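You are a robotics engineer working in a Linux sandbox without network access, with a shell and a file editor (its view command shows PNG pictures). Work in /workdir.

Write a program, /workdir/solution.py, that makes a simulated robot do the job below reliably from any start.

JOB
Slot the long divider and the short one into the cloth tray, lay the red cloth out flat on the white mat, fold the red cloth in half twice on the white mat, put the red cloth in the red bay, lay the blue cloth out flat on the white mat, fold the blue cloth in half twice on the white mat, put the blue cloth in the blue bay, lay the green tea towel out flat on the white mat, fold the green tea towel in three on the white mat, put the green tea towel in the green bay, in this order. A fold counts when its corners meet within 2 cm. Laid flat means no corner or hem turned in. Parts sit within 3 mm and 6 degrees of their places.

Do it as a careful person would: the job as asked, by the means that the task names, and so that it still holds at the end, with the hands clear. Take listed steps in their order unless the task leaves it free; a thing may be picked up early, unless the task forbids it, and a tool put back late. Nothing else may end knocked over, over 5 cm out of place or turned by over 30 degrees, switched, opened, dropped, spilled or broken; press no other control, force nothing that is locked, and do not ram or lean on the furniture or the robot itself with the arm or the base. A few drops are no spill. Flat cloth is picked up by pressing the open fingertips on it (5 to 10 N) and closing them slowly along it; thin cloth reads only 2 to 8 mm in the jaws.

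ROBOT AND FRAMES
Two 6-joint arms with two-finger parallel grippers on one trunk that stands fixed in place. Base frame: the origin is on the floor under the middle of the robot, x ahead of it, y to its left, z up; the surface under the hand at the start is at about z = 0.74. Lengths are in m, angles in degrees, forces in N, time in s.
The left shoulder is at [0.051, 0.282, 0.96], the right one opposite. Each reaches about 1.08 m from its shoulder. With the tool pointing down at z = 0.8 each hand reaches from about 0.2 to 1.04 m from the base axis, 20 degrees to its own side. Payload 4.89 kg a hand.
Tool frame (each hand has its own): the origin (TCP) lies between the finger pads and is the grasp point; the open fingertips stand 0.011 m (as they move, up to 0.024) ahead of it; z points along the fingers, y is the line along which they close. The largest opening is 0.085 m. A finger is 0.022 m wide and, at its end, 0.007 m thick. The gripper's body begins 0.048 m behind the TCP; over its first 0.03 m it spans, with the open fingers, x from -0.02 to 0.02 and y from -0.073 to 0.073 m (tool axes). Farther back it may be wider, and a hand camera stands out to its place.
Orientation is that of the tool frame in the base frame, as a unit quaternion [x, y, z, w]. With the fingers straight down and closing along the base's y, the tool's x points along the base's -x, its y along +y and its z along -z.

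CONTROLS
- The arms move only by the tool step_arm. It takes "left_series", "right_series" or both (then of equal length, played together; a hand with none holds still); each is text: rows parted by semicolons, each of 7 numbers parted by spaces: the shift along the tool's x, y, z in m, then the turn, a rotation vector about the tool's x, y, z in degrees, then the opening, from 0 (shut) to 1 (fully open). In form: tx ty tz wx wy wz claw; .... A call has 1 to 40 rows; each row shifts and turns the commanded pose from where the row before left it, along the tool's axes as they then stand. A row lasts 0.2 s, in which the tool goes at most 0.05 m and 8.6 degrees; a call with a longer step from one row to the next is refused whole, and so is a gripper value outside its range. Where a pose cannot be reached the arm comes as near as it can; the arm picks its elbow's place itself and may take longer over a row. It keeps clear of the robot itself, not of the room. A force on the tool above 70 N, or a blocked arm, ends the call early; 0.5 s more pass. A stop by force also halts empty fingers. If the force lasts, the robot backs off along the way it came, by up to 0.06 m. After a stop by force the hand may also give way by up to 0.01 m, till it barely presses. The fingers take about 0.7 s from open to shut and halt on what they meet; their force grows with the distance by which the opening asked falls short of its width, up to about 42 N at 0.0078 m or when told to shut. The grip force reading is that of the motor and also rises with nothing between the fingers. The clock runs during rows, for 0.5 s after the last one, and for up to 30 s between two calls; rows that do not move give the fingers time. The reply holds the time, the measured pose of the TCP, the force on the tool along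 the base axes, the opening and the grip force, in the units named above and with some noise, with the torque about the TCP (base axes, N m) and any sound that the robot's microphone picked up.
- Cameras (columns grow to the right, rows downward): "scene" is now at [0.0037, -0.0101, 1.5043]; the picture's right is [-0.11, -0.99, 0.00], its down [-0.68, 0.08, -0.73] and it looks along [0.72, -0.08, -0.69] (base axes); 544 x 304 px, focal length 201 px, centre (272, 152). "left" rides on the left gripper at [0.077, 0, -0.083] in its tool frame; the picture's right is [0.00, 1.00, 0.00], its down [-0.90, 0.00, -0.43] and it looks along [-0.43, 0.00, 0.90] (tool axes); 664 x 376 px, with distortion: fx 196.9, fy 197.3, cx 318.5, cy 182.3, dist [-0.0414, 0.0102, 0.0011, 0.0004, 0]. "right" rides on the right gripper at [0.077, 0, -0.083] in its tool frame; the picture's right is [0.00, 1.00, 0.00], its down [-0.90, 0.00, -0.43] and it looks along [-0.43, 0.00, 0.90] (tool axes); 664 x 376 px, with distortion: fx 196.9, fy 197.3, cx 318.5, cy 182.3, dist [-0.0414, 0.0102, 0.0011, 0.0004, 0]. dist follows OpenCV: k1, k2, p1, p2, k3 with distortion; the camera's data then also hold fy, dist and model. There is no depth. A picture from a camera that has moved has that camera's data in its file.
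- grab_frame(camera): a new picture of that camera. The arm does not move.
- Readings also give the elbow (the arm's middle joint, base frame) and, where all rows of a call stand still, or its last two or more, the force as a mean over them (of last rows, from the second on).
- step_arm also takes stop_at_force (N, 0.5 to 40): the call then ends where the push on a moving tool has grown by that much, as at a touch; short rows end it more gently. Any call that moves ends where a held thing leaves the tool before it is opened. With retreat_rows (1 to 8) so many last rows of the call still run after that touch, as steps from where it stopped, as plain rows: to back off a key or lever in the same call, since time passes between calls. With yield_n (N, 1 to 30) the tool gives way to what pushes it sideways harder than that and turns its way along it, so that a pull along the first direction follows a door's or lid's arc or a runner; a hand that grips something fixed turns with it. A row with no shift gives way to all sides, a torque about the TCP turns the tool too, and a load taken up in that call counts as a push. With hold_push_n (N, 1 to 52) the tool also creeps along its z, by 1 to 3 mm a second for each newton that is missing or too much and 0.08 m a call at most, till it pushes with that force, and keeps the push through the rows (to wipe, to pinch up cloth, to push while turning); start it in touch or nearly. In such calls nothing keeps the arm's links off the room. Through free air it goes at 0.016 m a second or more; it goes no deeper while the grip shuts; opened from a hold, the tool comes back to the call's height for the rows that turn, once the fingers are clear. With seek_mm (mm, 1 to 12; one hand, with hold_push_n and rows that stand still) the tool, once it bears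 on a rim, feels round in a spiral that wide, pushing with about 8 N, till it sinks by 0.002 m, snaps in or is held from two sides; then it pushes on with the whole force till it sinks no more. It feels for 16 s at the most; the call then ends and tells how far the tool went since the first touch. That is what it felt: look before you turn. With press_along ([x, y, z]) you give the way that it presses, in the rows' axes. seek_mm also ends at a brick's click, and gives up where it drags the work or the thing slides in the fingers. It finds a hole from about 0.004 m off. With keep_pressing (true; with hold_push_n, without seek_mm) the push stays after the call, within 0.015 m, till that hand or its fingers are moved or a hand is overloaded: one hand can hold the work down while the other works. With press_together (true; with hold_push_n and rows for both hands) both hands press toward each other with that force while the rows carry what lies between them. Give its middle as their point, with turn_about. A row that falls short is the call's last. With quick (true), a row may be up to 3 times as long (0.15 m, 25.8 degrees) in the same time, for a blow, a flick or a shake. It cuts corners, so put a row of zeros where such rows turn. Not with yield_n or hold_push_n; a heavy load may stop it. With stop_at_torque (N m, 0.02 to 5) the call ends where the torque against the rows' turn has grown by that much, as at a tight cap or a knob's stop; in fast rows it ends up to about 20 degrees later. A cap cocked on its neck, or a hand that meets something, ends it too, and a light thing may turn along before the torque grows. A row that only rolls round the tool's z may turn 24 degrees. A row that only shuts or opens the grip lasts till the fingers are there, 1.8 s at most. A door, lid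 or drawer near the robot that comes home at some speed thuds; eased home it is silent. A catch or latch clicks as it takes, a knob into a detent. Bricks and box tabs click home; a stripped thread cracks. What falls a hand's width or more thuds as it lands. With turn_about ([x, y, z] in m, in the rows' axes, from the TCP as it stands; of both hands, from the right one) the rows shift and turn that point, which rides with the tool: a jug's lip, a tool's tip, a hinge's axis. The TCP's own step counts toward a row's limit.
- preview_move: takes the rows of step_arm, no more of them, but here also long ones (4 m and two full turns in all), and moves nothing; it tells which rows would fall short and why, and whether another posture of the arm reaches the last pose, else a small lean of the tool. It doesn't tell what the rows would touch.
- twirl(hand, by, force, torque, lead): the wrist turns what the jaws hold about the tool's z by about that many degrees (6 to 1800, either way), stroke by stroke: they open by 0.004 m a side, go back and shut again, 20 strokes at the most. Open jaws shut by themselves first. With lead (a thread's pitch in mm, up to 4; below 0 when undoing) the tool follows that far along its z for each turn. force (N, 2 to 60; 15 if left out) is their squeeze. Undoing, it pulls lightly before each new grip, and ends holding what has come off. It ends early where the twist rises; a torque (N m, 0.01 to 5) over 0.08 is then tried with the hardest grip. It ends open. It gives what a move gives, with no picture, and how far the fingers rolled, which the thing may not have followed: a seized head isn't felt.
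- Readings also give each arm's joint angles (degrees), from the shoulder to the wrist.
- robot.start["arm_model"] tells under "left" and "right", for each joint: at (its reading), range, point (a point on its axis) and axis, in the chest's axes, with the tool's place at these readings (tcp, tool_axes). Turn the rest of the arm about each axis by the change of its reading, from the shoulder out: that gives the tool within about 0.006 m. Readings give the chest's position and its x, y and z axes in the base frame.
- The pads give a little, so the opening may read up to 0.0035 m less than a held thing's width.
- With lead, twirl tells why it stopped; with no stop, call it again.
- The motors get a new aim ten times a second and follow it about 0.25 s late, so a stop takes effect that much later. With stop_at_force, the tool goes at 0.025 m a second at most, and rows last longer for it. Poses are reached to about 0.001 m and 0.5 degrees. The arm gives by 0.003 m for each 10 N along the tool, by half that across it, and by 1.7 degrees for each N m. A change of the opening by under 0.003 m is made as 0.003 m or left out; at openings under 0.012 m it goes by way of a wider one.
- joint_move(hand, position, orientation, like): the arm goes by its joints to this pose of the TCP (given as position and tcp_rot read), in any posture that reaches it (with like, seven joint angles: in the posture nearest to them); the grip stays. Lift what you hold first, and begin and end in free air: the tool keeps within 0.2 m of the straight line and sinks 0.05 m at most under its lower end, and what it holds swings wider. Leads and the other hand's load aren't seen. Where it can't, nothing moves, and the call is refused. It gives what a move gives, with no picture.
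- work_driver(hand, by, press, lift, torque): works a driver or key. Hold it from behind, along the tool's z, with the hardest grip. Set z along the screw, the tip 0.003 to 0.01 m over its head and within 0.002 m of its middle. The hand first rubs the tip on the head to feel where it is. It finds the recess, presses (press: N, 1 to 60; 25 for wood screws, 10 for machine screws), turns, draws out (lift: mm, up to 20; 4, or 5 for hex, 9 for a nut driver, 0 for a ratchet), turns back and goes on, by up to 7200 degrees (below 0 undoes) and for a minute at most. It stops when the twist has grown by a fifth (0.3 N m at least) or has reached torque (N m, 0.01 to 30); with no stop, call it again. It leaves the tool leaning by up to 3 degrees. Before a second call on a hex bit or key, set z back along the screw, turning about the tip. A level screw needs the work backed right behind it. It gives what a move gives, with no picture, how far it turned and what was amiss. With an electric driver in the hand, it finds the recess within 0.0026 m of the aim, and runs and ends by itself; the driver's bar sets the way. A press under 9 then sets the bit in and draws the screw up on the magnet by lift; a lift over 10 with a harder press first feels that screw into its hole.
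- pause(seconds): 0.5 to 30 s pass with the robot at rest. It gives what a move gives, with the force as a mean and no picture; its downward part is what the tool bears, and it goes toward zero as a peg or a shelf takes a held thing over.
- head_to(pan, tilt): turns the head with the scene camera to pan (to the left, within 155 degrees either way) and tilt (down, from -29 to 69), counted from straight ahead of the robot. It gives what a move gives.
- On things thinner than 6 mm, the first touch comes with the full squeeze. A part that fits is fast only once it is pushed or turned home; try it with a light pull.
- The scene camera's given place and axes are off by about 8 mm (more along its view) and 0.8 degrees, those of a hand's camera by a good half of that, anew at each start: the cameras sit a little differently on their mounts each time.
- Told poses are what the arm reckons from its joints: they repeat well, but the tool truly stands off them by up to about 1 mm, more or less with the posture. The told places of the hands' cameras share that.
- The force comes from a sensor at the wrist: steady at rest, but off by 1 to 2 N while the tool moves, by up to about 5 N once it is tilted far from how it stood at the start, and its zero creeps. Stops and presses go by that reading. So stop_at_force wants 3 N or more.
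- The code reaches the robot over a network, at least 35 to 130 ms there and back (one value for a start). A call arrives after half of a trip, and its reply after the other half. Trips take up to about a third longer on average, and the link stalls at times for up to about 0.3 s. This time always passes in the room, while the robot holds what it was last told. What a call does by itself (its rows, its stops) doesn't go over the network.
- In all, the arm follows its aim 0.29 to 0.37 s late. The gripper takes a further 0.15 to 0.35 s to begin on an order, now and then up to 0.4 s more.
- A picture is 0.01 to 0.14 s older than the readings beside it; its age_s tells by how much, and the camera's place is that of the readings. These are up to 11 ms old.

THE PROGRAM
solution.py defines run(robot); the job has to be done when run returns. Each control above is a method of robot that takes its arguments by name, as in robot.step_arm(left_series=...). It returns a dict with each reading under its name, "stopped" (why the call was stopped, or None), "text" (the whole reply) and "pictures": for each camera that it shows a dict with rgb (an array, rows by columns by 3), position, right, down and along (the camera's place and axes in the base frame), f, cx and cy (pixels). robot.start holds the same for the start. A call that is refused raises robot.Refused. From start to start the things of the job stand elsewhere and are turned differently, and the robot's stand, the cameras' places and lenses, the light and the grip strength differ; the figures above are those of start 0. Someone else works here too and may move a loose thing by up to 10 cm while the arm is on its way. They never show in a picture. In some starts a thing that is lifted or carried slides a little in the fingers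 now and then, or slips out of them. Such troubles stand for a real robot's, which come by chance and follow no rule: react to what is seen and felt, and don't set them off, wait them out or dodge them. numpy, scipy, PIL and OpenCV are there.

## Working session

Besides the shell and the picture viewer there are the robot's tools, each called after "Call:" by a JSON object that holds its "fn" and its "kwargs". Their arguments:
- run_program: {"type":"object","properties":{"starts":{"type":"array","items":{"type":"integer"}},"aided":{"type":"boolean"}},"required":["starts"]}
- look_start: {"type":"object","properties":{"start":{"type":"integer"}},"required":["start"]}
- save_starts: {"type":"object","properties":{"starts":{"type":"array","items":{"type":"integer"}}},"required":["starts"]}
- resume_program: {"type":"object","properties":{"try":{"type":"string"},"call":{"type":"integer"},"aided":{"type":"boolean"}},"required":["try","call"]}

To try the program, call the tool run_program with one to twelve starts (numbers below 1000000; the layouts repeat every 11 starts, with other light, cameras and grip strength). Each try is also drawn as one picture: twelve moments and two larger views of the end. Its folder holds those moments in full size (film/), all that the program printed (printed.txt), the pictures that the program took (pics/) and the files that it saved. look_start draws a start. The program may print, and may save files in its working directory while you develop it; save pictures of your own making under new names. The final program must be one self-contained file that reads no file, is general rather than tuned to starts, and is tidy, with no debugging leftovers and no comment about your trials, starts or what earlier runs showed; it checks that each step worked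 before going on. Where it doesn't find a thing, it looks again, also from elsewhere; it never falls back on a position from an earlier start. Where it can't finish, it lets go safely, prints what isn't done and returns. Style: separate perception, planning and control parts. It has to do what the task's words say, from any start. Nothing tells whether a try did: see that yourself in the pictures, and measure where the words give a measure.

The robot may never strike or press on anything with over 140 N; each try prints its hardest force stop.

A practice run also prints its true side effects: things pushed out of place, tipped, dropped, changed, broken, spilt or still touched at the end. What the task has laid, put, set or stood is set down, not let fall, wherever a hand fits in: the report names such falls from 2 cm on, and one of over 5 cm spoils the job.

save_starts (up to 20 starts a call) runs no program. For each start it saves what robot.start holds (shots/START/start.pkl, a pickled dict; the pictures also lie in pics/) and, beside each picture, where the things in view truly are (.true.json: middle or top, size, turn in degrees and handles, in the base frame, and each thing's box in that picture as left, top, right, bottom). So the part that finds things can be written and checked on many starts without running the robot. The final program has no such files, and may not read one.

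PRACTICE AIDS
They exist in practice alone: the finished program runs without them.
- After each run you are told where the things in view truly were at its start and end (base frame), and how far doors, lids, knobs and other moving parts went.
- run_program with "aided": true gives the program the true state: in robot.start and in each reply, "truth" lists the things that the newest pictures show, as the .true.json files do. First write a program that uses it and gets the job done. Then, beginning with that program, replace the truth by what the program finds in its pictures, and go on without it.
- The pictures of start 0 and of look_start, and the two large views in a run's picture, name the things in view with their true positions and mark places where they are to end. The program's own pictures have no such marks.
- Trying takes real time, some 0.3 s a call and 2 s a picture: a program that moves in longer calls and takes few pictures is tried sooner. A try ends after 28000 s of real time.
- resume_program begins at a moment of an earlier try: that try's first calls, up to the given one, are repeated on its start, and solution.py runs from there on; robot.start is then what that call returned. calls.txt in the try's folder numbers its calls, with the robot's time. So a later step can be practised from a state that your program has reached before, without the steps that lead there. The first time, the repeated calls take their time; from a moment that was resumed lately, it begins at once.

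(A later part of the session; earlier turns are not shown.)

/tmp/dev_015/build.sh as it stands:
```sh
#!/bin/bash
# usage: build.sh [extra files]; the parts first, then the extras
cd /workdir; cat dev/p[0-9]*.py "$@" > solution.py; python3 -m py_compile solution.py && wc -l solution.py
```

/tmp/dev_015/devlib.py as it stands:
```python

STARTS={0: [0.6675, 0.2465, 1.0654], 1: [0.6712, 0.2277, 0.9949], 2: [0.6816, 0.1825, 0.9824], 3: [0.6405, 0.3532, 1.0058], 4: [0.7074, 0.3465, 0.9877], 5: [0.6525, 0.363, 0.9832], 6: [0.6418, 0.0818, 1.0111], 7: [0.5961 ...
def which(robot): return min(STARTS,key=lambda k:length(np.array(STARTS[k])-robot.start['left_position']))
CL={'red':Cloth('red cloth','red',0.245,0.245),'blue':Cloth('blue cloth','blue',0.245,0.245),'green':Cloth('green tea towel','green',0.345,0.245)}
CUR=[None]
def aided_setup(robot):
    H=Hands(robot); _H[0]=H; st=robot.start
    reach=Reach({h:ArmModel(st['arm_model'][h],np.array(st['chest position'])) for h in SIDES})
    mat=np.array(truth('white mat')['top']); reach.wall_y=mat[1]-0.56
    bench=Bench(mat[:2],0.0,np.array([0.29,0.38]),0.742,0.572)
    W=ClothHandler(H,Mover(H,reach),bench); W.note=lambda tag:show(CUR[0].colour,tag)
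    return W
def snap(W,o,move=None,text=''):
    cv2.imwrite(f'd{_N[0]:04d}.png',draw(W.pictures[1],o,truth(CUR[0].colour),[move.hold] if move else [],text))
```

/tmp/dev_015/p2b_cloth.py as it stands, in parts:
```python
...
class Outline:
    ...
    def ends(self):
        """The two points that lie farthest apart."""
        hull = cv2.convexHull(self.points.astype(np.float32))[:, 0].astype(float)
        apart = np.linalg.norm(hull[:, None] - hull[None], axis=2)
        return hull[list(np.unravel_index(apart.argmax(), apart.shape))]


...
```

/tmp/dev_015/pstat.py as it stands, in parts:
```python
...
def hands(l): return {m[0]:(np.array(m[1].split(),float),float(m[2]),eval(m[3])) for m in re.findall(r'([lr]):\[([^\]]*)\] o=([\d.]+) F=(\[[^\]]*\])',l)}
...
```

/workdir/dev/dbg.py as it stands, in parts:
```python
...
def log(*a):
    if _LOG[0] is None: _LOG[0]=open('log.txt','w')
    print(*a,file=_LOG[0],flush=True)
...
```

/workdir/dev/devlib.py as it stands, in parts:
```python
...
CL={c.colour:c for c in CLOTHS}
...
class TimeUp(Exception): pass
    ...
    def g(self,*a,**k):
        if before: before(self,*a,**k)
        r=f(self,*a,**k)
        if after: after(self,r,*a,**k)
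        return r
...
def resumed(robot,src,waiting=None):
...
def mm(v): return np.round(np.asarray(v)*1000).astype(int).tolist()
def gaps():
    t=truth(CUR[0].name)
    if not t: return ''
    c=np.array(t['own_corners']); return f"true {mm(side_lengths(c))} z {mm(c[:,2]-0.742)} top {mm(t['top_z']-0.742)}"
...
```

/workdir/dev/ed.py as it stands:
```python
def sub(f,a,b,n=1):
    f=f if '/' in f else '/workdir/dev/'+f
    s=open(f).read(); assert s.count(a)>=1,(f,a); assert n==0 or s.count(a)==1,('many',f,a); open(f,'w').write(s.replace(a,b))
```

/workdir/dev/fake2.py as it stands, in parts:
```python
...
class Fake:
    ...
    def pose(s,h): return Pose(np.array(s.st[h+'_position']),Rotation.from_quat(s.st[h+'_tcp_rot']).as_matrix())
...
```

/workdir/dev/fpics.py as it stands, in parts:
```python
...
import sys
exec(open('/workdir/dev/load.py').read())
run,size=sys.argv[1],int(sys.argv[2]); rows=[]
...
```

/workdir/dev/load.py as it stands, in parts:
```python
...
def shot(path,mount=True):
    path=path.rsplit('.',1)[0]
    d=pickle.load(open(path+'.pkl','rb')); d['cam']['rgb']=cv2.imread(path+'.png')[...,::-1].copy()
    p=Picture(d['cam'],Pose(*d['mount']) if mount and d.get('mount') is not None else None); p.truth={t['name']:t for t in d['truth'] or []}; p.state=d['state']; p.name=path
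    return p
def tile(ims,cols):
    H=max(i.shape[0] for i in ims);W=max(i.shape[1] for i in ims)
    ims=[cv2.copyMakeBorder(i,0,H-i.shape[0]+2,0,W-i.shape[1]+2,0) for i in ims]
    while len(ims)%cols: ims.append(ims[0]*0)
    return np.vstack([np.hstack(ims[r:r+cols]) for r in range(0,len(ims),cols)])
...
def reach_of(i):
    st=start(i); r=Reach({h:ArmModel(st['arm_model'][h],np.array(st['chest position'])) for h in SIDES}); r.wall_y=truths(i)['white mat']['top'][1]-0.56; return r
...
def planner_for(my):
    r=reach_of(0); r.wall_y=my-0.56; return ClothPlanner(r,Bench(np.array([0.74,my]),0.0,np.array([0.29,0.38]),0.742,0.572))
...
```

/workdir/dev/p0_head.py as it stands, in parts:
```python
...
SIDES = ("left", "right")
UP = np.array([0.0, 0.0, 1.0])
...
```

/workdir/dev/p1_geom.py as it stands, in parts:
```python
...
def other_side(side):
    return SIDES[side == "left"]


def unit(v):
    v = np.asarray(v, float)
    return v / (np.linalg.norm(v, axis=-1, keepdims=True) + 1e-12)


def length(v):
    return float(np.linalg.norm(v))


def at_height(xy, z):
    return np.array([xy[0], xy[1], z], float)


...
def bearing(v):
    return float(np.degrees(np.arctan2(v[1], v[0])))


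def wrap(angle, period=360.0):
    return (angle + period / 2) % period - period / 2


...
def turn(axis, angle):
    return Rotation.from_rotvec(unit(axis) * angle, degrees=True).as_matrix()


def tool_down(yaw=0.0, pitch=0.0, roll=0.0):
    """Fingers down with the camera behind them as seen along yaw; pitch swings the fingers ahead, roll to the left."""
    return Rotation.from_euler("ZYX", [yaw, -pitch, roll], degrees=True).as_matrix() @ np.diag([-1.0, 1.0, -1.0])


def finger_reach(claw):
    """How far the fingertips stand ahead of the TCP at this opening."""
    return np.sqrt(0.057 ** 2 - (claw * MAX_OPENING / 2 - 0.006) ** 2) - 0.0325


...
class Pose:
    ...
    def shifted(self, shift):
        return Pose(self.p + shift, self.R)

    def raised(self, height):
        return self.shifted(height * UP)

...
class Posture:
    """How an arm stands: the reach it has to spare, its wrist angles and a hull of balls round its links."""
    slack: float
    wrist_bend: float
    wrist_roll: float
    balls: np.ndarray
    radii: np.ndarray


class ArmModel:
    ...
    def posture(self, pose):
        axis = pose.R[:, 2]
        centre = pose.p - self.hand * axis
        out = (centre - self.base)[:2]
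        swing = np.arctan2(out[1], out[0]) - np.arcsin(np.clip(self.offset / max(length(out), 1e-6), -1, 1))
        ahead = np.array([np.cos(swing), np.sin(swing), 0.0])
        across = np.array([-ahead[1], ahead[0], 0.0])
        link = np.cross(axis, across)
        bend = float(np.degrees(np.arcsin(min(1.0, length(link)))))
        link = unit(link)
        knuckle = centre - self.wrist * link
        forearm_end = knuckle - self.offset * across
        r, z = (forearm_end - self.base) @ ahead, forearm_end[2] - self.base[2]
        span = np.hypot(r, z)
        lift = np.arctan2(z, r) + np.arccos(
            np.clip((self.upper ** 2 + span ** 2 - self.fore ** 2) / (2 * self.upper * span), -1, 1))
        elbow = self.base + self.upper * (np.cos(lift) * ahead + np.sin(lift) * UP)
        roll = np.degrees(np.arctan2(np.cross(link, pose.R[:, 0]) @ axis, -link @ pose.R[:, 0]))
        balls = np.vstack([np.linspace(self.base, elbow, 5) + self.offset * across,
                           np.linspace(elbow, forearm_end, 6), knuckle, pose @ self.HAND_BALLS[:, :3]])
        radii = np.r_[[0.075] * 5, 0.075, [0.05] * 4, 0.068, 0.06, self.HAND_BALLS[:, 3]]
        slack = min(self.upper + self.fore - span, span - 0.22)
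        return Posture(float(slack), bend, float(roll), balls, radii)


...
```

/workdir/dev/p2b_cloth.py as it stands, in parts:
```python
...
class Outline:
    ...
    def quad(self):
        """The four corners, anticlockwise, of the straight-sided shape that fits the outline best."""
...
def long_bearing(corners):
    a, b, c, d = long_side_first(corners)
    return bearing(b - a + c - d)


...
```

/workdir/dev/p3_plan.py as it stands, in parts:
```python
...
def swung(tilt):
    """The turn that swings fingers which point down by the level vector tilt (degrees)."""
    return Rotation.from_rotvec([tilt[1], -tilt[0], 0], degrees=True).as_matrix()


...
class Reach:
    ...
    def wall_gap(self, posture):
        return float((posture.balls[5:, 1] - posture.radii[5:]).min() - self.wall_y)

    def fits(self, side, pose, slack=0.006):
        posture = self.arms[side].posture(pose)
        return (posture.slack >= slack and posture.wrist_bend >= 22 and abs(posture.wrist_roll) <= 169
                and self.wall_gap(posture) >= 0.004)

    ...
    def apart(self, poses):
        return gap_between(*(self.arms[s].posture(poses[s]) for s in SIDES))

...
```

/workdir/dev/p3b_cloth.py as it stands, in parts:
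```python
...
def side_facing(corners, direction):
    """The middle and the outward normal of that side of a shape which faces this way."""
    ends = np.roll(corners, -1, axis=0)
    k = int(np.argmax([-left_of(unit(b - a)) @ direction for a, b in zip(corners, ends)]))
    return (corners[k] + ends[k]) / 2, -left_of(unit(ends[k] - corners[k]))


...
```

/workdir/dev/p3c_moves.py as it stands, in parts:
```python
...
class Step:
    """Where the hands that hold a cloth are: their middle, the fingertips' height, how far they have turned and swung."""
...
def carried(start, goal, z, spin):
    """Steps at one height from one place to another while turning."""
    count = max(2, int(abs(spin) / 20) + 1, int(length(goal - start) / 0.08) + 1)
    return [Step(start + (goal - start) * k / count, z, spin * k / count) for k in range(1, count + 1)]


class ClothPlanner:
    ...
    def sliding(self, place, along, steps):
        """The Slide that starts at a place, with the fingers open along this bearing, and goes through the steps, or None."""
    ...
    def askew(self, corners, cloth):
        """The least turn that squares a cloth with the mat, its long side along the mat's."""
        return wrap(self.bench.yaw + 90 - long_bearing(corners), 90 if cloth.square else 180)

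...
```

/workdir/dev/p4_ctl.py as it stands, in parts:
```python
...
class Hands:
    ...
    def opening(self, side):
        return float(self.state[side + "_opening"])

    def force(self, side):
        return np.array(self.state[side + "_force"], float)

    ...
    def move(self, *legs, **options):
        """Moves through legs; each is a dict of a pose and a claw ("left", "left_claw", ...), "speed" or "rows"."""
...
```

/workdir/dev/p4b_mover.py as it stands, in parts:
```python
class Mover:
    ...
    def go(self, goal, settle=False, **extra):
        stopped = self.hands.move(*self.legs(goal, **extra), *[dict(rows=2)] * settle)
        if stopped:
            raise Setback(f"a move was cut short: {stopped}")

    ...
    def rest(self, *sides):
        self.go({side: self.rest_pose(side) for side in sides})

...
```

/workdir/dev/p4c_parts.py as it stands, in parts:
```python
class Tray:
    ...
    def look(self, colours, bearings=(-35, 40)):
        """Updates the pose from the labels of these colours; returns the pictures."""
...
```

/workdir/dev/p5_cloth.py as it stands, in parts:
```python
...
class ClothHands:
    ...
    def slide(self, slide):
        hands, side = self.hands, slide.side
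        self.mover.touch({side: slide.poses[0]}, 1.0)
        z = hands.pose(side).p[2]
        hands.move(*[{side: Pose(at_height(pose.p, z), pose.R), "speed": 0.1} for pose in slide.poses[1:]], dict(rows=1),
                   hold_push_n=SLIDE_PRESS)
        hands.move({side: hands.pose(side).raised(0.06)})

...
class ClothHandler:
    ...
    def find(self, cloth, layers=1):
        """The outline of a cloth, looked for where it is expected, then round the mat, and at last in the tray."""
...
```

View /workdir/v/a.png

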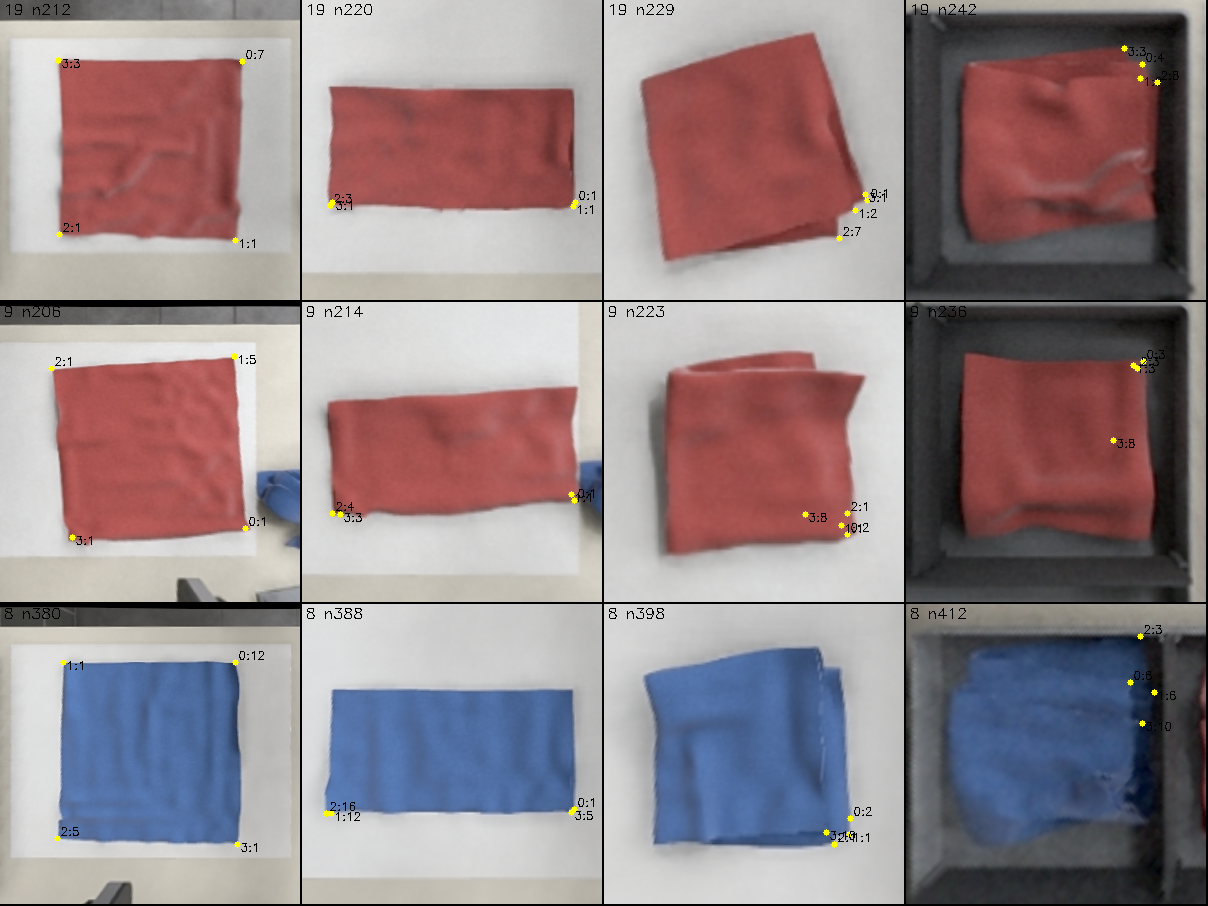

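```bash
cd /workdir; grep -a -E "FLAT" runs/031_start*/log.txt | head -3; for s in 5 7 9 18 19; do grep -a -B2 -m1 "FLAT" runs/031_start$s/log.txt | grep VIEW; done
cat > dev/xe.py <<'E'

# edge-on experiments
def edge_R(side,yaw,phi,splay,flip):
    sg=1 if side=='left' else -1
    return turn(UP,yaw)@swung((90-phi,0))@turn([1,0,0],-sg*splay)@tool_down(flip)
def tip_pose(tip,R): return Pose(np.asarray(tip,float)-finger_reach(0)*R[:,2],R)
def snap(W,*cams):
    for c in cams: W.hands.look(c)
def near_first(corners):
    """near-left, near-right, far-right, far-left"""
    k=int(np.argmin((corners+np.roll(corners,-1,0))[:,0])); return np.roll(corners,-k,0)
ARC=((0.04,0.2,0.15),(0.2,0.6,0.38),(0.42,0.84,0.6),(0.6,0.8,0.75),(0.8,0.54,0.9),(0.94,0.28,0.98),(1.0,0.13,1.0))
def slide_to(W,o,spin,over=0.03,place=None,along=None,y=None):
    c=o.quad(); m=c.mean(0); place=m if place is None else place; S=turn(UP,spin)[:2,:2]
    rel=near_first((c-place)@S.T); goal=np.array([W.bench.edge_x-over-rel[:2,0].mean(),(W.bench.mat[1] if y is None else y)-rel[:,1].mean()])
    steps=(carried(place,np.array([max(place[0],goal[0]+0.055),goal[1]]),0,spin) if abs(spin)>10 else [])+[Step(goal,0,spin)]
    s=W.planner.sliding(place,long_bearing(c) if along is None else along,steps); log('  slide',s.side,round(spin),goal); W.work.slide(s); W.expected=goal
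def edge_grip(W,tips,Rs):
    H,M=W.hands,W.mover; P={s:tip_pose(tips[s],Rs[s]) for s in tips}
    if len(P)==1: M.rest(other_side(*P))
    front={s:p.shifted([-0.045,0,0]) for s,p in P.items()}
    M.go({s:p.raised(0.15) for s,p in front.items()},**{s+'_claw':0.55 for s in P})
    r=H.move(front,dict(P,speed=0.1),dict(rows=2)); log('  at edge',r,{s:mm(H.pose(s).p-P[s].p) for s in P})
    H.move({s+'_claw':0.0 for s in P}); H.move(dict({s+'_claw':0.0 for s in P},rows=2)); log('  grip',{s:H.opening(s) for s in P},{s:H.force(s) for s in P})
def edge_fold(W,o,sides,phi=135,splay=15,short=0.0,pics=False):
    H=W.hands; c=near_first(o.quad()); ahead=unit(c[2]+c[3]-c[0]-c[1]); yaw=bearing(ahead); tips={}; ends={}; flips={}
    for s in sides:
        w=0.5 if len(sides)==1 else (0.02/0.245 if s=='left' else 1-0.02/0.245)
        a,b=c[0]+w*(c[1]-c[0]),c[3]+w*(c[2]-c[3]); u=unit(b-a); g=(W.bench.edge_x-0.004-0.011*np.sin(np.radians(splay))-a[0])/u[0]
        tips[s],ends[s]=a+g*u,b-(g+short)*u; flips[s]=90 if s=='right' else -90; log('  depth',s,mm(g))
    def poses(u,h,k):
        return {s:tip_pose(at_height(tips[s]+u*(ends[s]-tips[s]),0.741+h*length(ends[s]-tips[s])/2),edge_R(s,yaw,5+k*(phi-5),splay,flips[s])) for s in sides}
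    path=[poses(*a) for a in ARC]
    log('  fits',[[W.reach.fits(s,p[s]) for s in sides] for p in [poses(0,0,0)]+path],'cam y',{s:mm(path[0][s].R[1,0]*0.077) for s in sides},len(sides)==2 and mm([W.reach.apart(p) for p in path]))
    edge_grip(W,{s:at_height(tips[s],0.741) for s in sides},{s:edge_R(s,yaw,5,splay,flips[s]) for s in sides})
    if pics: snap(W,'scene',sides[0])
    if pics:
        H.move(*[dict(p,speed=0.1) for p in path[:3]]); snap(W,'scene',sides[0]); path=path[3:]
    r=H.move(*[dict(p,speed=0.1) for p in path],dict(rows=2)); log('  arc',r,{s:mm(H.pose(s).p-path[-1][s].p) for s in sides},{s:H.opening(s) for s in sides})
    if pics: snap(W,'scene',sides[0]); log(gaps())
    d=at_height(ahead,0)
    H.move({s+'_claw':0.15 for s in sides},dict(rows=1),dict({s:path[-1][s].shifted(0.04*d).raised(0.006) for s in sides},speed=0.08),{s:path[-1][s].shifted(0.045*d).raised(0.08) for s in sides})
E
cat > dev/x19.py <<'E'
def run(robot):
    W=resumed(robot,'031_start7'); C=CL['red']; W.expected=W.bench.mat
    try:
        o=W.find(C); slide_to(W,o,W.planner.askew(o.quad(),C))
        o=W.find(C); edge_fold(W,o,SIDES,pics=True)
        o=W.find(C,2); q=o.quad(); e,f=side_facing(q,np.array([-1,0]))
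        slide_to(W,o,wrap(-long_bearing(q),180),place=e-0.03*f)
        o=W.find(C,2); edge_fold(W,o,['right'],splay=0,pics=True)
        o=W.find(C,4)
    except Exception: log(traceback.format_exc())
    log('real',time.time()-_T0)
E
dev/build.sh dev/dbg.py dev/devlib.py dev/xe.py dev/x19.py; cat dev/fake2.py | head -60
```

```text
runs/031_start0/log.txt:  FLAT red 8 []
runs/031_start0/log.txt:  FLAT red 14 []
runs/031_start0/log.txt:  FLAT red 14 []
  VIEW red 0.96 0.95 at [-17, -5] box [245, 243] -87 true [237, 245, 238, 239] z [12, 17, 2, 3] top 17 T545
  VIEW red 0.96 0.95 at [7, -12] box [246, 244] -87 true [224, 238, 224, 242] z [13, 16, 1, 6] top 16 T547
  VIEW red 0.95 0.96 at [-1, 46] box [249, 239] -85 true [234, 245, 230, 233] z [1, 5, 1, 1] top 13 T589
  VIEW red 0.94 0.94 at [-9, -1] box [245, 241] 89 true [236, 239, 244, 230] z [6, 6, 4, 1] top 11 T621
  VIEW red 0.95 0.95 at [3, 0] box [245, 242] -90 true [241, 238, 236, 244] z [7, 1, 1, 3] top 11 T605
2728 solution.py
# kinematic stand-in with a ray-cast picture: python3 dev/fake2.py START [flat]
import sys,os,pickle,glob,json,types,numpy as np,cv2
m=types.ModuleType('sol'); sys.modules['sol']=m
os.makedirs('/tmp/fk',exist_ok=True); os.chdir('/tmp/fk')
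exec(compile(open('/workdir/solution.py').read(),'/workdir/solution.py','exec'),m.__dict__)
globals().update({k:getattr(m,k) for k in 'Pose Rotation turn UP Picture at_height bearing length BAYS'.split()})
class Fake:
    class Refused(Exception): pass
    def __init__(s,i):
        s.start=pickle.load(open(f'/workdir/shots/{i}/start.pkl','rb')); s.st={k:v for k,v in s.start.items() if k!='pictures'}; s.T={}
        for f in glob.glob(f'/workdir/shots/{i}/pics/*.true.json'):
            d=json.load(open(f)); d=d if isinstance(d,list) else d.get('things',d)
            for t in d: s.T[t['name']]=t
        s.mat=np.array(s.T['white mat']['top']); s.plates={n:Pose(np.array(s.T[n]['centre']),turn(UP,s.T[n]['yaw'])) for n in ('long divider','short divider')}; s.held={}
        s.mount={}; s.rays={}
        for h in ('left','right'):
            d=s.start['pictures'][h]; p=Picture(d); s.mount[h]=s.pose(h).inverse()@p.told
            v,u=np.indices(d['rgb'].shape[:2]); s.rays[h]=p.rays(np.dstack([u,v]))@p.pose.R
        s.st.update(stopped=None,text=''); s.up(); s.start['truth']=s.st['truth']
        s.cloths=getattr(m,'FAKE_CLOTHS',lambda s:[])
    def pose(s,h): return Pose(np.array(s.st[h+'_position']),Rotation.from_quat(s.st[h+'_tcp_rot']).as_matrix())
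    def up(s):
        for n,p in s.plates.items(): s.T[n].update(centre=p.p.round(4).tolist(),yaw=bearing(p.R[:,0]))
        s.st['truth']=list(s.T.values())
    def step_arm(s,**k):
        for h in ('left','right'):
            if h+'_series' not in k: continue
            P=s.pose(h); rows=k[h+'_series'].split(';'); assert len(rows)<=40; q=3 if k.get('quick') else 1
            for r in rows:
                v=np.array(r.split(),float); assert np.linalg.norm(v[:3])<=0.05*q and np.linalg.norm(v[3:6])<=8.6*q,v
                P=P@m.small_pose(v)
                if v[6]>0.05:
                    o=s.held.pop(h,None)
                    if o and s.plates[o[0]].p[2]>0.8 and not any(x[0]==o[0] for x in s.held.values()):
                        p=s.plates[o[0]]; s.plates[o[0]]=Pose(at_height(p.p,0.745),turn(UP,bearing(p.R[:,0])+20)@turn([1,0,0],90))
                elif h not in s.held:
                    for n,p in s.plates.items():
                        b=p.inverse()@(P@[0,0,0.012])
                        if abs(P.R[:,1]@p.R[:,2])>0.9 and abs(b[1])<0.02 and abs(b[2])<0.01: s.held[h]=(n,P.inverse()@p)
                        elif abs(b[1])<0.012 and abs(b[2])<0.03 and abs(b[0])<s.T[n]['size'][0]/2:
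                            y=P.R[:,1]*np.sign(P.R[:,1]@p.R[:,1]); R=Rotation.align_vectors([y],[p.R[:,1]])[0].as_matrix()@p.R
                            s.held[h]=(n,P.inverse()@Pose(P@[0,0,0.012]-R@(b*[1,0,1]),R))
                if h in s.held:
                    n,g=s.held[h]
                    if (P@g).p[2]<0.769 and n=='x': break
                    s.plates[n]=P@g
            s.st.update({h+'_position':P.p.round(4).tolist(),h+'_tcp_rot':Rotation.from_matrix(P.R).as_quat().tolist(),h+'_opening':max(0.05 if h in s.held and abs(s.held[h][1].R[1,2])>0.9 else 0.002 if h in s.held else 0,round(v[6]*0.085,4)),h+'_force':[0,0,round(max(0,0.7665-P.p[2])*3300,1)]})
        s.st['clock']=round(s.st['clock']+0.2*len(rows)+0.5,1); s.up()
        return dict(s.st)
    def pause(s,**k): return dict(s.st)
    head_to=pause
    def grab_frame(s,camera):
        d=dict(s.start['pictures'][camera])
        if camera!='scene':
            C=s.pose(camera)@s.mount[camera]; r=s.rays[camera]@C.R.T; im=np.zeros(r.shape,np.float32)+(190,182,160)
            def on(z): return (C.p+r*((z-C.p[2])/np.minimum(r[...,2:],-1e-3)))[...,:2]
            im[(abs(on(0.742)-s.mat[:2])<(0.145,0.19)).all(-1)]=205
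            t=on(0.744)-s.mat[:2]-[0.03,-0.37]; im[(abs(t)<0.16).all(-1)]=(125,130,135)
            for c,col in (('red',(200,60,60)),('blue',(50,100,190)),('green',(60,160,90))): im[(abs(t-BAYS[c])<(0.02,0.055)).all(-1)]=col
            for col,poly in s.cloths(s):
```

Call:
{"fn": "resume_program", "kwargs": {"try": "031_start7", "call": 179, "aided": true}}

```text
start 7: the program ran to its end; ended at 461 s after 52 calls; force stops 0; side effects: none; picture: runs/032_start7/film.png
truly, at the start (base frame, m): long divider middle [1.073, 0.195, 0.765], turned 78.0 degrees; short divider middle [0.93, 0.202, 0.771], turned -92.0 degrees; red cloth middle [0.732, 0.199, 0.759], its own corners [[0.698, 0.301, 0.741], [0.682, 0.187, 0.745], [0.708, 0.09, 0.743], [0.753, 0.208, 0.795]], 26% lying open; white mat top [0.74, -0.08, 0.742], turned -90.0 degrees; red bay top [0.692, -0.37, 0.744], turned -90.0 degrees; blue cloth middle [0.834, 0.211, 0.757], its own corners [[0.847, 0.188, 0.741], [0.799, 0.135, 0.75], [0.885, 0.243, 0.766], [0.883, 0.247, 0.741]], 18% lying open; blue bay top [0.692, -0.53, 0.744], turned -90.0 degrees; green tea towel middle [0.708, 0.374, 0.757], its own corners [[0.766, 0.448, 0.751], [0.744, 0.371, 0.741], [0.686, 0.29, 0.748], [0.659, 0.414, 0.741]], 21% lying open; green bay top [0.851, -0.45, 0.744], turned -90.0 degrees
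truly, at the end (base frame, m): long divider middle [0.774, -0.448, 0.769], turned -90.0 degrees; short divider middle [0.693, -0.448, 0.769], turned 0.0 degrees; red cloth middle [0.681, -0.106, 0.746], its own corners [[0.604, 0.039, 0.755], [0.541, -0.179, 0.733], [0.778, -0.227, 0.743], [0.824, -0.064, 0.748]], 85% lying open; white mat top [0.74, -0.08, 0.742], turned -90.0 degrees; red bay top [0.692, -0.368, 0.744], turned -90.0 degrees; blue cloth middle [0.834, 0.211, 0.757], its own corners [[0.847, 0.188, 0.741], [0.799, 0.135, 0.75], [0.886, 0.243, 0.765], [0.883, 0.248, 0.741]], 18% lying open; blue bay top [0.693, -0.528, 0.744], turned -90.0 degrees; green tea towel middle [0.708, 0.374, 0.757], its own corners [[0.766, 0.448, 0.751], [0.744, 0.371, 0.741], [0.687, 0.29, 0.745], [0.659, 0.414, 0.741]], 21% lying open; green bay top [0.852, -0.448, 0.744], turned -90.0 degrees; cloth tray middle [0.77, -0.448, 0.757], turned -90.0 degrees; divider stand middle [0.953, 0.201, 0.751], turned -92.0 degrees
```

```bash
cd /workdir; cut -c1-260 runs/032_start7/log.txt; ls runs/032_start7
```

```text
[1] step_arm  1s t=386.5 l:[0.74  0.055 1.033] o=0.0851 F=[0.2, 0.8, -0.1] r:[ 0.74  -0.215  1.032] o=0.0851 F=[0.1, 0.5, -0.2]  
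[2] grab_frame left 1s t=386.5  
[3] grab_frame right 1s t=386.5  
  VIEW red 0.96 0.95 at [6, -10] box [246, 244] -87 true [224, 238, 224, 242] z [13, 16, 1, 6] top 16 T473
  slide right -1 [ 0.661 -0.08 ]
[4] step_arm  2s t=389.6 l:[0.481 0.361 1.018] o=0.0851 F=[1.0, 0.4, 0.1]  
[5] step_arm  2s t=392.8 r:[ 0.746 -0.093  0.764] o=0.0851 F=[-0.3, 0.5, -0.8]  
[6] step_arm  2s t=394.5 r:[ 0.747 -0.09   0.754] o=0.0851 F=[0.2, -0.1, 1.6]  
[7] step_arm  4s t=396.4 r:[ 0.661 -0.08   0.754] o=0.0857 F=[1.6, -0.9, 6.7]  
[8] step_arm  2s t=397.4 r:[ 0.66  -0.08   0.811] o=0.0851 F=[-0.2, -0.4, -1.1]  
[9] step_arm  2s t=400.1 l:[0.661 0.055 1.032] o=0.0851 F=[0.8, 0.3, 0.6] r:[ 0.661 -0.215  1.032] o=0.0851 F=[-0.2, 0.2, -0.6]  
[10] grab_frame left 1s t=400.1  
[11] grab_frame right 1s t=400.1  
  VIEW red 0.89 0.87 at [-69, 1] box [245, 228] -88 true [223, 239, 209, 240] z [13, -12, -20, 7] top 15 T488
  depth left 6
  depth right -1
  fits [[True, True], [True, True], [True, True], [True, True], [True, True], [True, True], [False, False], [False, False]] cam y {'left': 75, 'right': -73} [177, 177, 177, 177, 177, 177, 177]
[12] step_arm  3s t=404.5 l:[0.505 0.023 0.902] o=0.0471 F=[1.1, -0.6, 3.1] r:[ 0.512 -0.193  0.906] o=0.0471 F=[-2.3, -1.5, 0.3] right hand out of reach, approached as far as the arm can: row 17 (row 17: joint 4 at its end (1 is at the shoulder); short by 0.0
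[13] step_arm  1s t=405.4 l:[0.503 0.021 0.862] o=0.0471 F=[1.1, -0.6, 3.9] r:[ 0.512 -0.193  0.904] o=0.0471 F=[-0.8, -1.6, 0.9] right hand out of reach, approached as far as the arm can: row 1 (row 1: joint 4 at its end (1 is at the shoulder); short by 0.039
  at edge None {'left': [-38, 1, 119], 'right': [-30, -1, 161]}
[14] step_arm  1s t=406.9 l:[0.503 0.022 0.862] o=0.0 F=[1.1, -0.3, 3.4] r:[ 0.512 -0.192  0.904] o=0.0 F=[-1.4, -1.2, 1.2]  
[15] step_arm  1s t=407.9 l:[0.503 0.022 0.862] o=0.0 F=[1.1, -0.4, 3.2] r:[ 0.512 -0.192  0.904] o=0.0 F=[-1.6, -1.2, 1.1]  
  grip {'left': 0.0, 'right': 0.0} {'left': array([ 1.1, -0.4,  3.2]), 'right': array([-1.6, -1.2,  1.1])}
[16] grab_frame scene 0s t=407.9  
[17] grab_frame left 1s t=407.9  
[18] step_arm  3s t=411.7 l:[0.651 0.025 0.853] o=0.0 F=[-0.3, -0.1, 0.0] r:[ 0.655 -0.187  0.856] o=0.0 F=[-0.1, -1.6, -0.6]  
[19] grab_frame scene 0s t=411.7  
[20] grab_frame left 1s t=411.7  
[21] step_arm  2s t=414.7 l:[0.765 0.032 0.798] o=0.0 F=[-2.4, -1.8, -2.6] r:[ 0.782 -0.181  0.791] o=0.0 F=[0.3, -0.1, 0.2] left hand out of reach, approached as far as the arm can: row 9 (row 9: joint 3 at its end (1 is at the shoulder); short by 0.015 m and
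  arc None {'left': [-27, 0, 26], 'right': [-17, -1, 19]} {'left': 0.0, 'right': 0.0}
[22] grab_frame scene 0s t=414.7  
[23] grab_frame left 1s t=414.7  
true [223, 239, 209, 240] z [13, -12, -20, 7] top 15
[24] step_arm  1s t=416.5 l:[0.766 0.032 0.798] o=0.0127 F=[-2.5, -2.0, -3.2] r:[ 0.782 -0.182  0.79 ] o=0.0127 F=[0.6, -0.2, 0.1] left hand out of reach, approached as far as the arm can: row 3 (row 3: joint 3 at its end (1 is at the shoulder); short by 0.013
[25] step_arm  3s t=420.6 l:[0.671 0.057 1.032] o=0.0851 F=[0.8, 0.6, -0.3] r:[ 0.672 -0.214  1.032] o=0.0851 F=[-0.1, -0.6, -0.1]  
[26] grab_frame left 1s t=420.6  
[27] grab_frame right 1s t=420.6  
  VIEW red 0.89 0.86 at [-69, 1] box [245, 225] -89 true [223, 239, 209, 240] z [13, -12, -20, 7] top 15 T507
  slide right 89 [ 0.663 -0.159]
[28] step_arm  2s t=423.3 l:[0.479 0.359 1.02 ] o=0.0851 F=[0.6, 0.7, 0.4]  
[29] step_arm  2s t=426.6 r:[ 0.595 -0.084  0.766] o=0.0851 F=[0.0, 0.0, -0.1]  
[30] step_arm  3s t=428.3 r:[ 0.594 -0.084  0.754] o=0.0851 F=[-0.3, -1.1, 2.9]  
[31] step_arm  11s t=432.7 r:[ 0.663 -0.159  0.754] o=0.0861 F=[1.5, -0.4, 6.1]  
[32] step_arm  2s t=433.8 r:[ 0.663 -0.159  0.811] o=0.0851 F=[-0.2, -0.5, -1.1]  
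[33] step_arm  3s t=437.9 l:[ 0.664 -0.022  1.032] o=0.0851 F=[0.3, 0.9, 0.1] r:[ 0.662 -0.294  1.032] o=0.0851 F=[0.0, -0.7, -0.6]  
[34] grab_frame left 1s t=437.9  
[35] grab_frame right 1s t=437.9  
  VIEW red 0.85 0.83 at [-63, -22] box [244, 232] -15 true [228, 241, 167, 243] z [13, -5, 1, 6] top 23 T531
  depth right -2
  fits [[True], [True], [True], [True], [True], [True], [False], [False]] cam y {'right': -74} False
[36] step_arm  2s t=440.9 l:[0.477 0.358 1.02 ] o=0.0851 F=[0.7, 0.4, 0.7]  
[37] step_arm  2s t=444.7 r:[ 0.5   -0.065  0.892] o=0.0471 F=[-2.0, -1.6, 1.2]  
[38] step_arm  2s t=447.2 r:[ 0.545 -0.065  0.743] o=0.0471 F=[-2.1, -1.0, 0.3]  
  at edge None {'right': [0, 0, 0]}
[39] step_arm  2s t=448.8 r:[ 0.544 -0.064  0.743] o=0.0011 F=[-5.2, -0.4, 0.1]  
[40] step_arm  2s t=449.9 r:[ 0.544 -0.064  0.743] o=0.0011 F=[-5.0, -0.5, 0.1]  
  grip {'right': 0.0011} {'right': array([-5. , -0.5,  0.1])}
[41] grab_frame scene 1s t=449.9  
[42] grab_frame right 1s t=449.9  
[43] step_arm  5s t=452.3 r:[ 0.62  -0.086  0.844] o=0.0 F=[-0.9, -0.5, -0.6] stopped in row 9 (right hand): the held thing left the tool; the commanded pose is now the measured one 
[44] grab_frame scene 1s t=452.3  
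[45] grab_frame right 1s t=452.3  
[46] step_arm  3s t=455.6 r:[ 0.785 -0.134  0.805] o=0.0 F=[-0.3, 0.2, -0.5] right hand out of reach, approached as far as the arm can: row 11 (row 11: joint 3 at its end (1 is at the shoulder); short by 0.003 m and 1.0 degrees) 
  arc None {'right': [-29, 8, 31]} {'right': 0.0}
[47] grab_frame scene 1s t=455.6  
[48] grab_frame right 2s t=455.6  
true [228, 242, 169, 243] z [13, -9, 1, 6] top 23
[49] step_arm  1s t=457.5 r:[ 0.786 -0.135  0.804] o=0.0127 F=[0.3, 0.4, 0.2] right hand out of reach, approached as far as the arm can: row 3 (row 3: joint 3 at its end (1 is at the shoulder); short by 0.014 m and 1.0 degrees) 
[50] step_arm  2s t=460.8 l:[0.677 0.033 1.031] o=0.0851 F=[0.6, 0.7, 0.7] r:[ 0.677 -0.237  1.032] o=0.0847 F=[-0.7, -0.2, -0.2]  
[51] grab_frame left 1s t=460.8  
[52] grab_frame right 1s t=460.8  
  VIEW red 0.85 0.81 at [-63, -20] box [245, 226] -16 true [228, 242, 169, 243] z [13, -9, 1, 6] top 23 T559
real 559.3719143867493
calls.txt
d0003.png
d0011.png
d0027.png
d0035.png
d0052.png
events.pkl
film
film.png
g0002_left.pkl
g0002_left.png
g0003_right.pkl
g0003_right.png
g0010_left.pkl
g0010_left.png
g0011_right.pkl
g0011_right.png
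g0016_scene.pkl
g0016_scene.png
g0017_left.pkl
g0017_left.png
g0019_scene.pkl
g0019_scene.png
g0020_left.pkl
g0020_left.png
g0022_scene.pkl
g0022_scene.png
g0023_left.pkl
g0023_left.png
g0026_left.pkl
g0026_left.png
g0027_right.pkl
g0027_right.png
g0034_left.pkl
g0034_left.png
g0035_right.pkl
g0035_right.png
g0041_scene.pkl
g0041_scene.png
g0042_right.pkl
g0042_right.png
g0044_scene.pkl
g0044_scene.png
g0045_right.pkl
g0045_right.png
g0047_scene.pkl
g0047_scene.png
g0048_right.pkl
g0048_right.png
g0051_left.pkl
g0051_left.png
g0052_right.pkl
g0052_right.png
log.txt
pics
printed.txt
solution.py
```

```bash
cd /workdir; cat > dev/g.py <<'E'
# g.py RUN COLS SCALE n n n ... : raw pictures
import sys,glob,cv2,numpy as np
exec(open('/workdir/dev/load.py').read())
r=sorted(glob.glob(f'/workdir/runs/{sys.argv[1]}*'))[-1]; sc=float(sys.argv[3]); ims=[]
for n in sys.argv[4:]:
    f=glob.glob(r+(f'/{n[0]}{int(n[1:]):04d}.png' if n[0]=='d' else f'/g{int(n):04d}_*.png'))[0]; im=cv2.imread(f)
    if 'scene' in f: im=im[90:230,170:400]; im=cv2.resize(im,None,fx=2.7,fy=2.7,interpolation=cv2.INTER_CUBIC)
    im=cv2.resize((255*(im/255)**0.75).astype(np.uint8),None,fx=sc,fy=sc,interpolation=cv2.INTER_AREA); cv2.putText(im,n,(3,16),0,0.55,(0,255,255),2); ims.append(im)
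cv2.imwrite('/workdir/v/a.png',tile(ims,int(sys.argv[2])))
E
python3 dev/g.py 032 2 0.9 10 17 41 42; python3 - <<'E'
exec(open('/workdir/dev/load.py').read())
for n in ('g0003_right','g0017_left','g0020_left','g0023_left','g0042_right'):
    p=shot('/workdir/runs/032_start7/'+n+'.png'); s=n.split('_')[1]; st=p.state
    for s in SIDES: print(n,s,st[s+'_position'],st[s+'_joint angles'])
E
```

```text
g0003_right left [0.7404, 0.0552, 1.0328] [18.3, 39.5, 0.0, 52.4, 91.5, 90.2, 18.5]
g0003_right right [0.7402, -0.2149, 1.0323] [5.9, 29.5, 0.0, 68.7, 98.3, 90.0, 5.9]
g0017_left left [0.5033, 0.0216, 0.862] [39.7, 57.1, 0.0, 121.5, 259.1, 117.1, -79.8]
g0017_left right [0.5122, -0.1924, 0.9039] [6.0, 49.4, 0.0, 145.8, 272.6, 79.2, -82.3]
g0020_left left [0.6511, 0.0252, 0.8534] [19.0, 33.8, 0.0, 95.4, 141.2, 78.9, -68.0]
g0020_left right [0.6547, -0.187, 0.8557] [3.5, 26.6, 0.0, 105.8, 139.5, 75.2, -89.3]
g0023_left left [0.7654, 0.0316, 0.7976] [12.1, 82.9, 0.0, 3.5, 52.2, 66.2, -77.4]
g0023_left right [0.7823, -0.1815, 0.7907] [3.2, 83.5, 0.0, 3.1, 45.2, 74.7, -89.3]
g0042_right left [0.4775, 0.3586, 1.0201] [-10.1, -10.2, 0.0, 117.5, 107.6, 90.0, -9.7]
g0042_right right [0.5443, -0.0644, 0.743] [43.3, 77.0, 0.0, 96.8, 253.9, 149.0, -81.8]
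```

View /workdir/v/a.png

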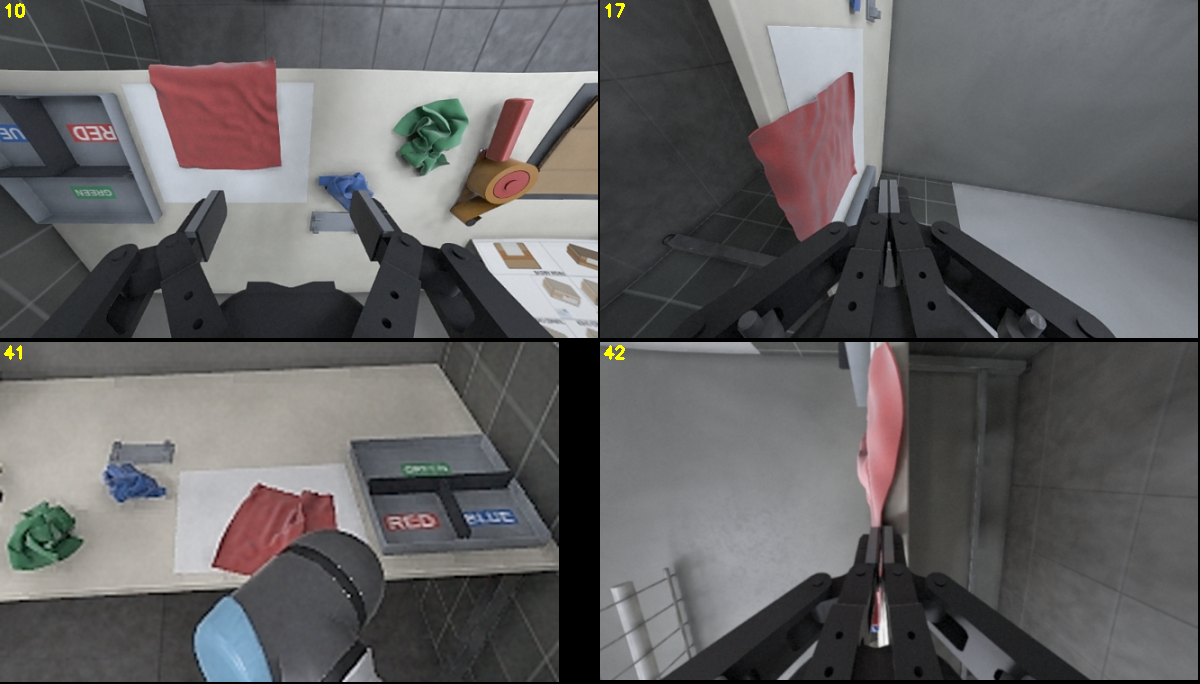

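```bash
cd /workdir; python3 - <<'E'
exec(open('/workdir/dev/ed.py').read())
f='dev/p1_geom.py'
sub(f,"    wrist_bend: float\n","    wrist_pitch: float\n    wrist_bend: float\n")
sub(f,"        roll = np.degrees(np.arctan2(np.cross(link","        forearm = forearm_end - elbow\n        pitch = np.degrees(np.arctan2(-forearm[2], forearm @ ahead) + np.arctan2(link[2], link @ ahead)) + 90\n        roll = np.degrees(np.arctan2(np.cross(link")
sub(f,"Posture(float(slack), bend,","Posture(float(slack), float(pitch), bend,")
sub('dev/p3_plan.py',"""        return (posture.slack >= slack and posture.wrist_bend >= 22 and abs(posture.wrist_roll) <= 169
                and self.wall_gap(posture) >= 0.004)""","""        return (posture.slack >= slack and -61 <= posture.wrist_pitch <= 268 and posture.wrist_bend >= 22
                and abs(posture.wrist_roll) <= 169 and self.wall_gap(posture) >= 0.004)""")
E
cat > /tmp/t11.py <<'E'
exec(open('/workdir/dev/load.py').read()); exec(open('/workdir/dev/xe.py').read())
r=reach_of(7)
for n in ('g0003_right','g0017_left','g0020_left','g0023_left','g0042_right'):
    st=shot('/workdir/runs/032_start7/'+n+'.png').state
    for s in SIDES:
        P=r.arms[s].posture(Pose(np.array(st[s+'_position']),Rotation.from_quat(st[s+'_tcp_rot']).as_matrix())); print(n,s,st[s+'_joint angles'][4:],round(P.wrist_pitch,1),round(P.wrist_bend,1),round(P.wrist_roll,1),round(P.slack,3))
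for my in (-0.03,-0.08,-0.18,-0.28,-0.38):
  r=planner_for(my).reach
  for span,dy in ((0.205,np.clip(-0.15-my,0,0.06)),(0.085,np.clip(-0.05-my,-0.1,0.12))):
    print('my',my,'span',span,'dy',round(dy,2))
    for s,sg in (('left',1),('right',-1)):
        row=f'  {s[0]}:'
        for splay in (-30,-15,0,15,30,45,60):
            P=lambda x,z,phi:tip_pose([x,my+dy+sg*span/2,z],edge_R(s,0,phi,splay,-sg*90))
            lo=next((phi for phi in range(-10,60,5) if r.fits(s,P(0.568,0.741,phi)) and r.fits(s,P(0.53,0.741,phi))),None)
            hi=next((phi for phi in range(140,60,-5) if r.fits(s,P(0.785,0.752,phi))),None)
            hi2=next((phi for phi in range(140,60,-5) if r.fits(s,P(0.82,0.752,phi))),None)
            row+=f' {splay}:{lo}..{hi}/{hi2} |'
        print(row)
E
python3 /tmp/t11.py
```

```text
g0003_right left [91.5, 90.2, 18.5] 91.3 89.8 18.5 0.083
g0003_right right [98.3, 90.0, 5.9] 98.3 89.9 -5.9 0.142
g0017_left left [259.1, 117.1, -79.8] 259.0 63.0 -79.8 0.18
g0017_left right [272.6, 79.2, -82.3] 272.6 79.2 82.3 0.022
g0020_left left [141.2, 78.9, -68.0] 141.1 78.9 -68.0 0.266
g0020_left right [139.5, 75.2, -89.3] 139.6 75.2 89.2 0.273
g0023_left left [52.2, 66.2, -77.4] 51.8 66.2 -77.3 0.0
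g0023_left right [45.2, 74.7, -89.3] 45.8 74.6 89.2 0.001
g0042_right left [107.6, 90.0, -9.7] 107.6 89.9 -9.7 0.205
g0042_right right [253.9, 149.0, -81.8] 254.0 31.1 81.8 0.274
my -0.03 span 0.205 dy 0.0
  l: -30:25..100/90 | -15:0..105/100 | 0:10..115/105 | 15:20..120/110 | 30:25..130/120 | 45:25..140/130 | 60:20..140/140 |
  r: -30:20..105/100 | -15:5..110/105 | 0:15..115/110 | 15:25..125/115 | 30:30..130/120 | 45:25..140/130 | 60:45..140/140 |
my -0.03 span 0.085 dy -0.02
  l: -30:25..85/80 | -15:-5..95/90 | 0:0..105/100 | 15:10..115/105 | 30:15..125/115 | 45:20..135/125 | 60:15..140/140 |
  r: -30:25..100/95 | -15:5..110/100 | 0:10..115/105 | 15:20..120/115 | 30:25..130/120 | 45:25..140/130 | 60:20..140/140 |
my -0.08 span 0.205 dy 0.0
  l: -30:25..90/85 | -15:-5..100/95 | 0:5..110/100 | 15:15..115/110 | 30:20..125/115 | 45:25..135/125 | 60:20..140/140 |
  r: -30:10..115/105 | -15:10..115/110 | 0:25..120/115 | 15:30..125/120 | 30:30..130/125 | 45:25..140/130 | 60:50..140/140 |
my -0.08 span 0.085 dy 0.03
  l: -30:25..85/80 | -15:-5..95/90 | 0:0..105/100 | 15:10..115/105 | 30:15..125/115 | 45:20..135/125 | 60:15..140/140 |
  r: -30:25..100/95 | -15:5..110/100 | 0:10..115/105 | 15:20..120/115 | 30:25..130/120 | 45:25..140/130 | 60:20..140/140 |
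my -0.18 span 0.205 dy 0.03
  l: -30:30..80/70 | -15:10..90/85 | 0:-5..100/95 | 15:5..110/100 | 30:10..120/110 | 45:15..130/120 | 60:15..140/140 |
  r: -30:10..120/110 | -15:20..120/115 | 0:30..125/115 | 15:35..125/120 | 30:30..130/125 | 45:30..140/130 | 60:50..140/140 |
my -0.18 span 0.085 dy 0.12
  l: -30:30..85/80 | -15:-5..95/90 | 0:0..105/95 | 15:5..115/105 | 30:15..120/115 | 45:20..135/125 | 60:15..140/140 |
  r: -30:25..105/95 | -15:5..110/100 | 0:15..115/110 | 15:25..120/115 | 30:30..130/120 | 45:25..140/130 | 60:20..140/140 |
my -0.28 span 0.205 dy 0.06
  l: -30:30..65/None | -15:20..80/70 | 0:-10..90/85 | 15:-10..100/95 | 30:0..115/105 | 45:5..125/115 | 60:0..140/130 |
  r: -30:20..125/115 | -15:30..125/120 | 0:35..125/120 | 15:None..130/120 | 30:25..130/125 | 45:35..140/130 | 60:None..140/135 |
my -0.28 span 0.085 dy 0.12
  l: -30:30..65/None | -15:20..80/70 | 0:-10..90/85 | 15:-10..100/95 | 30:0..115/105 | 45:5..125/115 | 60:0..140/130 |
  r: -30:5..115/105 | -15:15..120/110 | 0:25..120/115 | 15:35..125/120 | 30:30..130/125 | 45:25..140/130 | 60:50..140/140 |
my -0.38 span 0.205 dy 0.06
  l: -30:30..None/None | -15:20..None/None | 0:-10..75/65 | 15:-10..85/80 | 30:-10..100/90 | 45:-10..110/100 | 60:-10..130/115 |
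  r: -30:30..130/125 | -15:40..130/120 | 0:None..125/120 | 15:None..130/120 | 30:50..130/120 | 45:50..130/120 | 60:20..140/125 |
my -0.38 span 0.085 dy 0.12
  l: -30:30..None/None | -15:20..None/None | 0:-10..75/65 | 15:-10..85/80 | 30:-10..100/90 | 45:-10..110/100 | 60:-10..130/115 |
  r: -30:15..125/115 | -15:30..125/115 | 0:35..125/120 | 15:None..130/120 | 30:25..130/125 | 45:35..140/130 | 60:55..140/135 |
```

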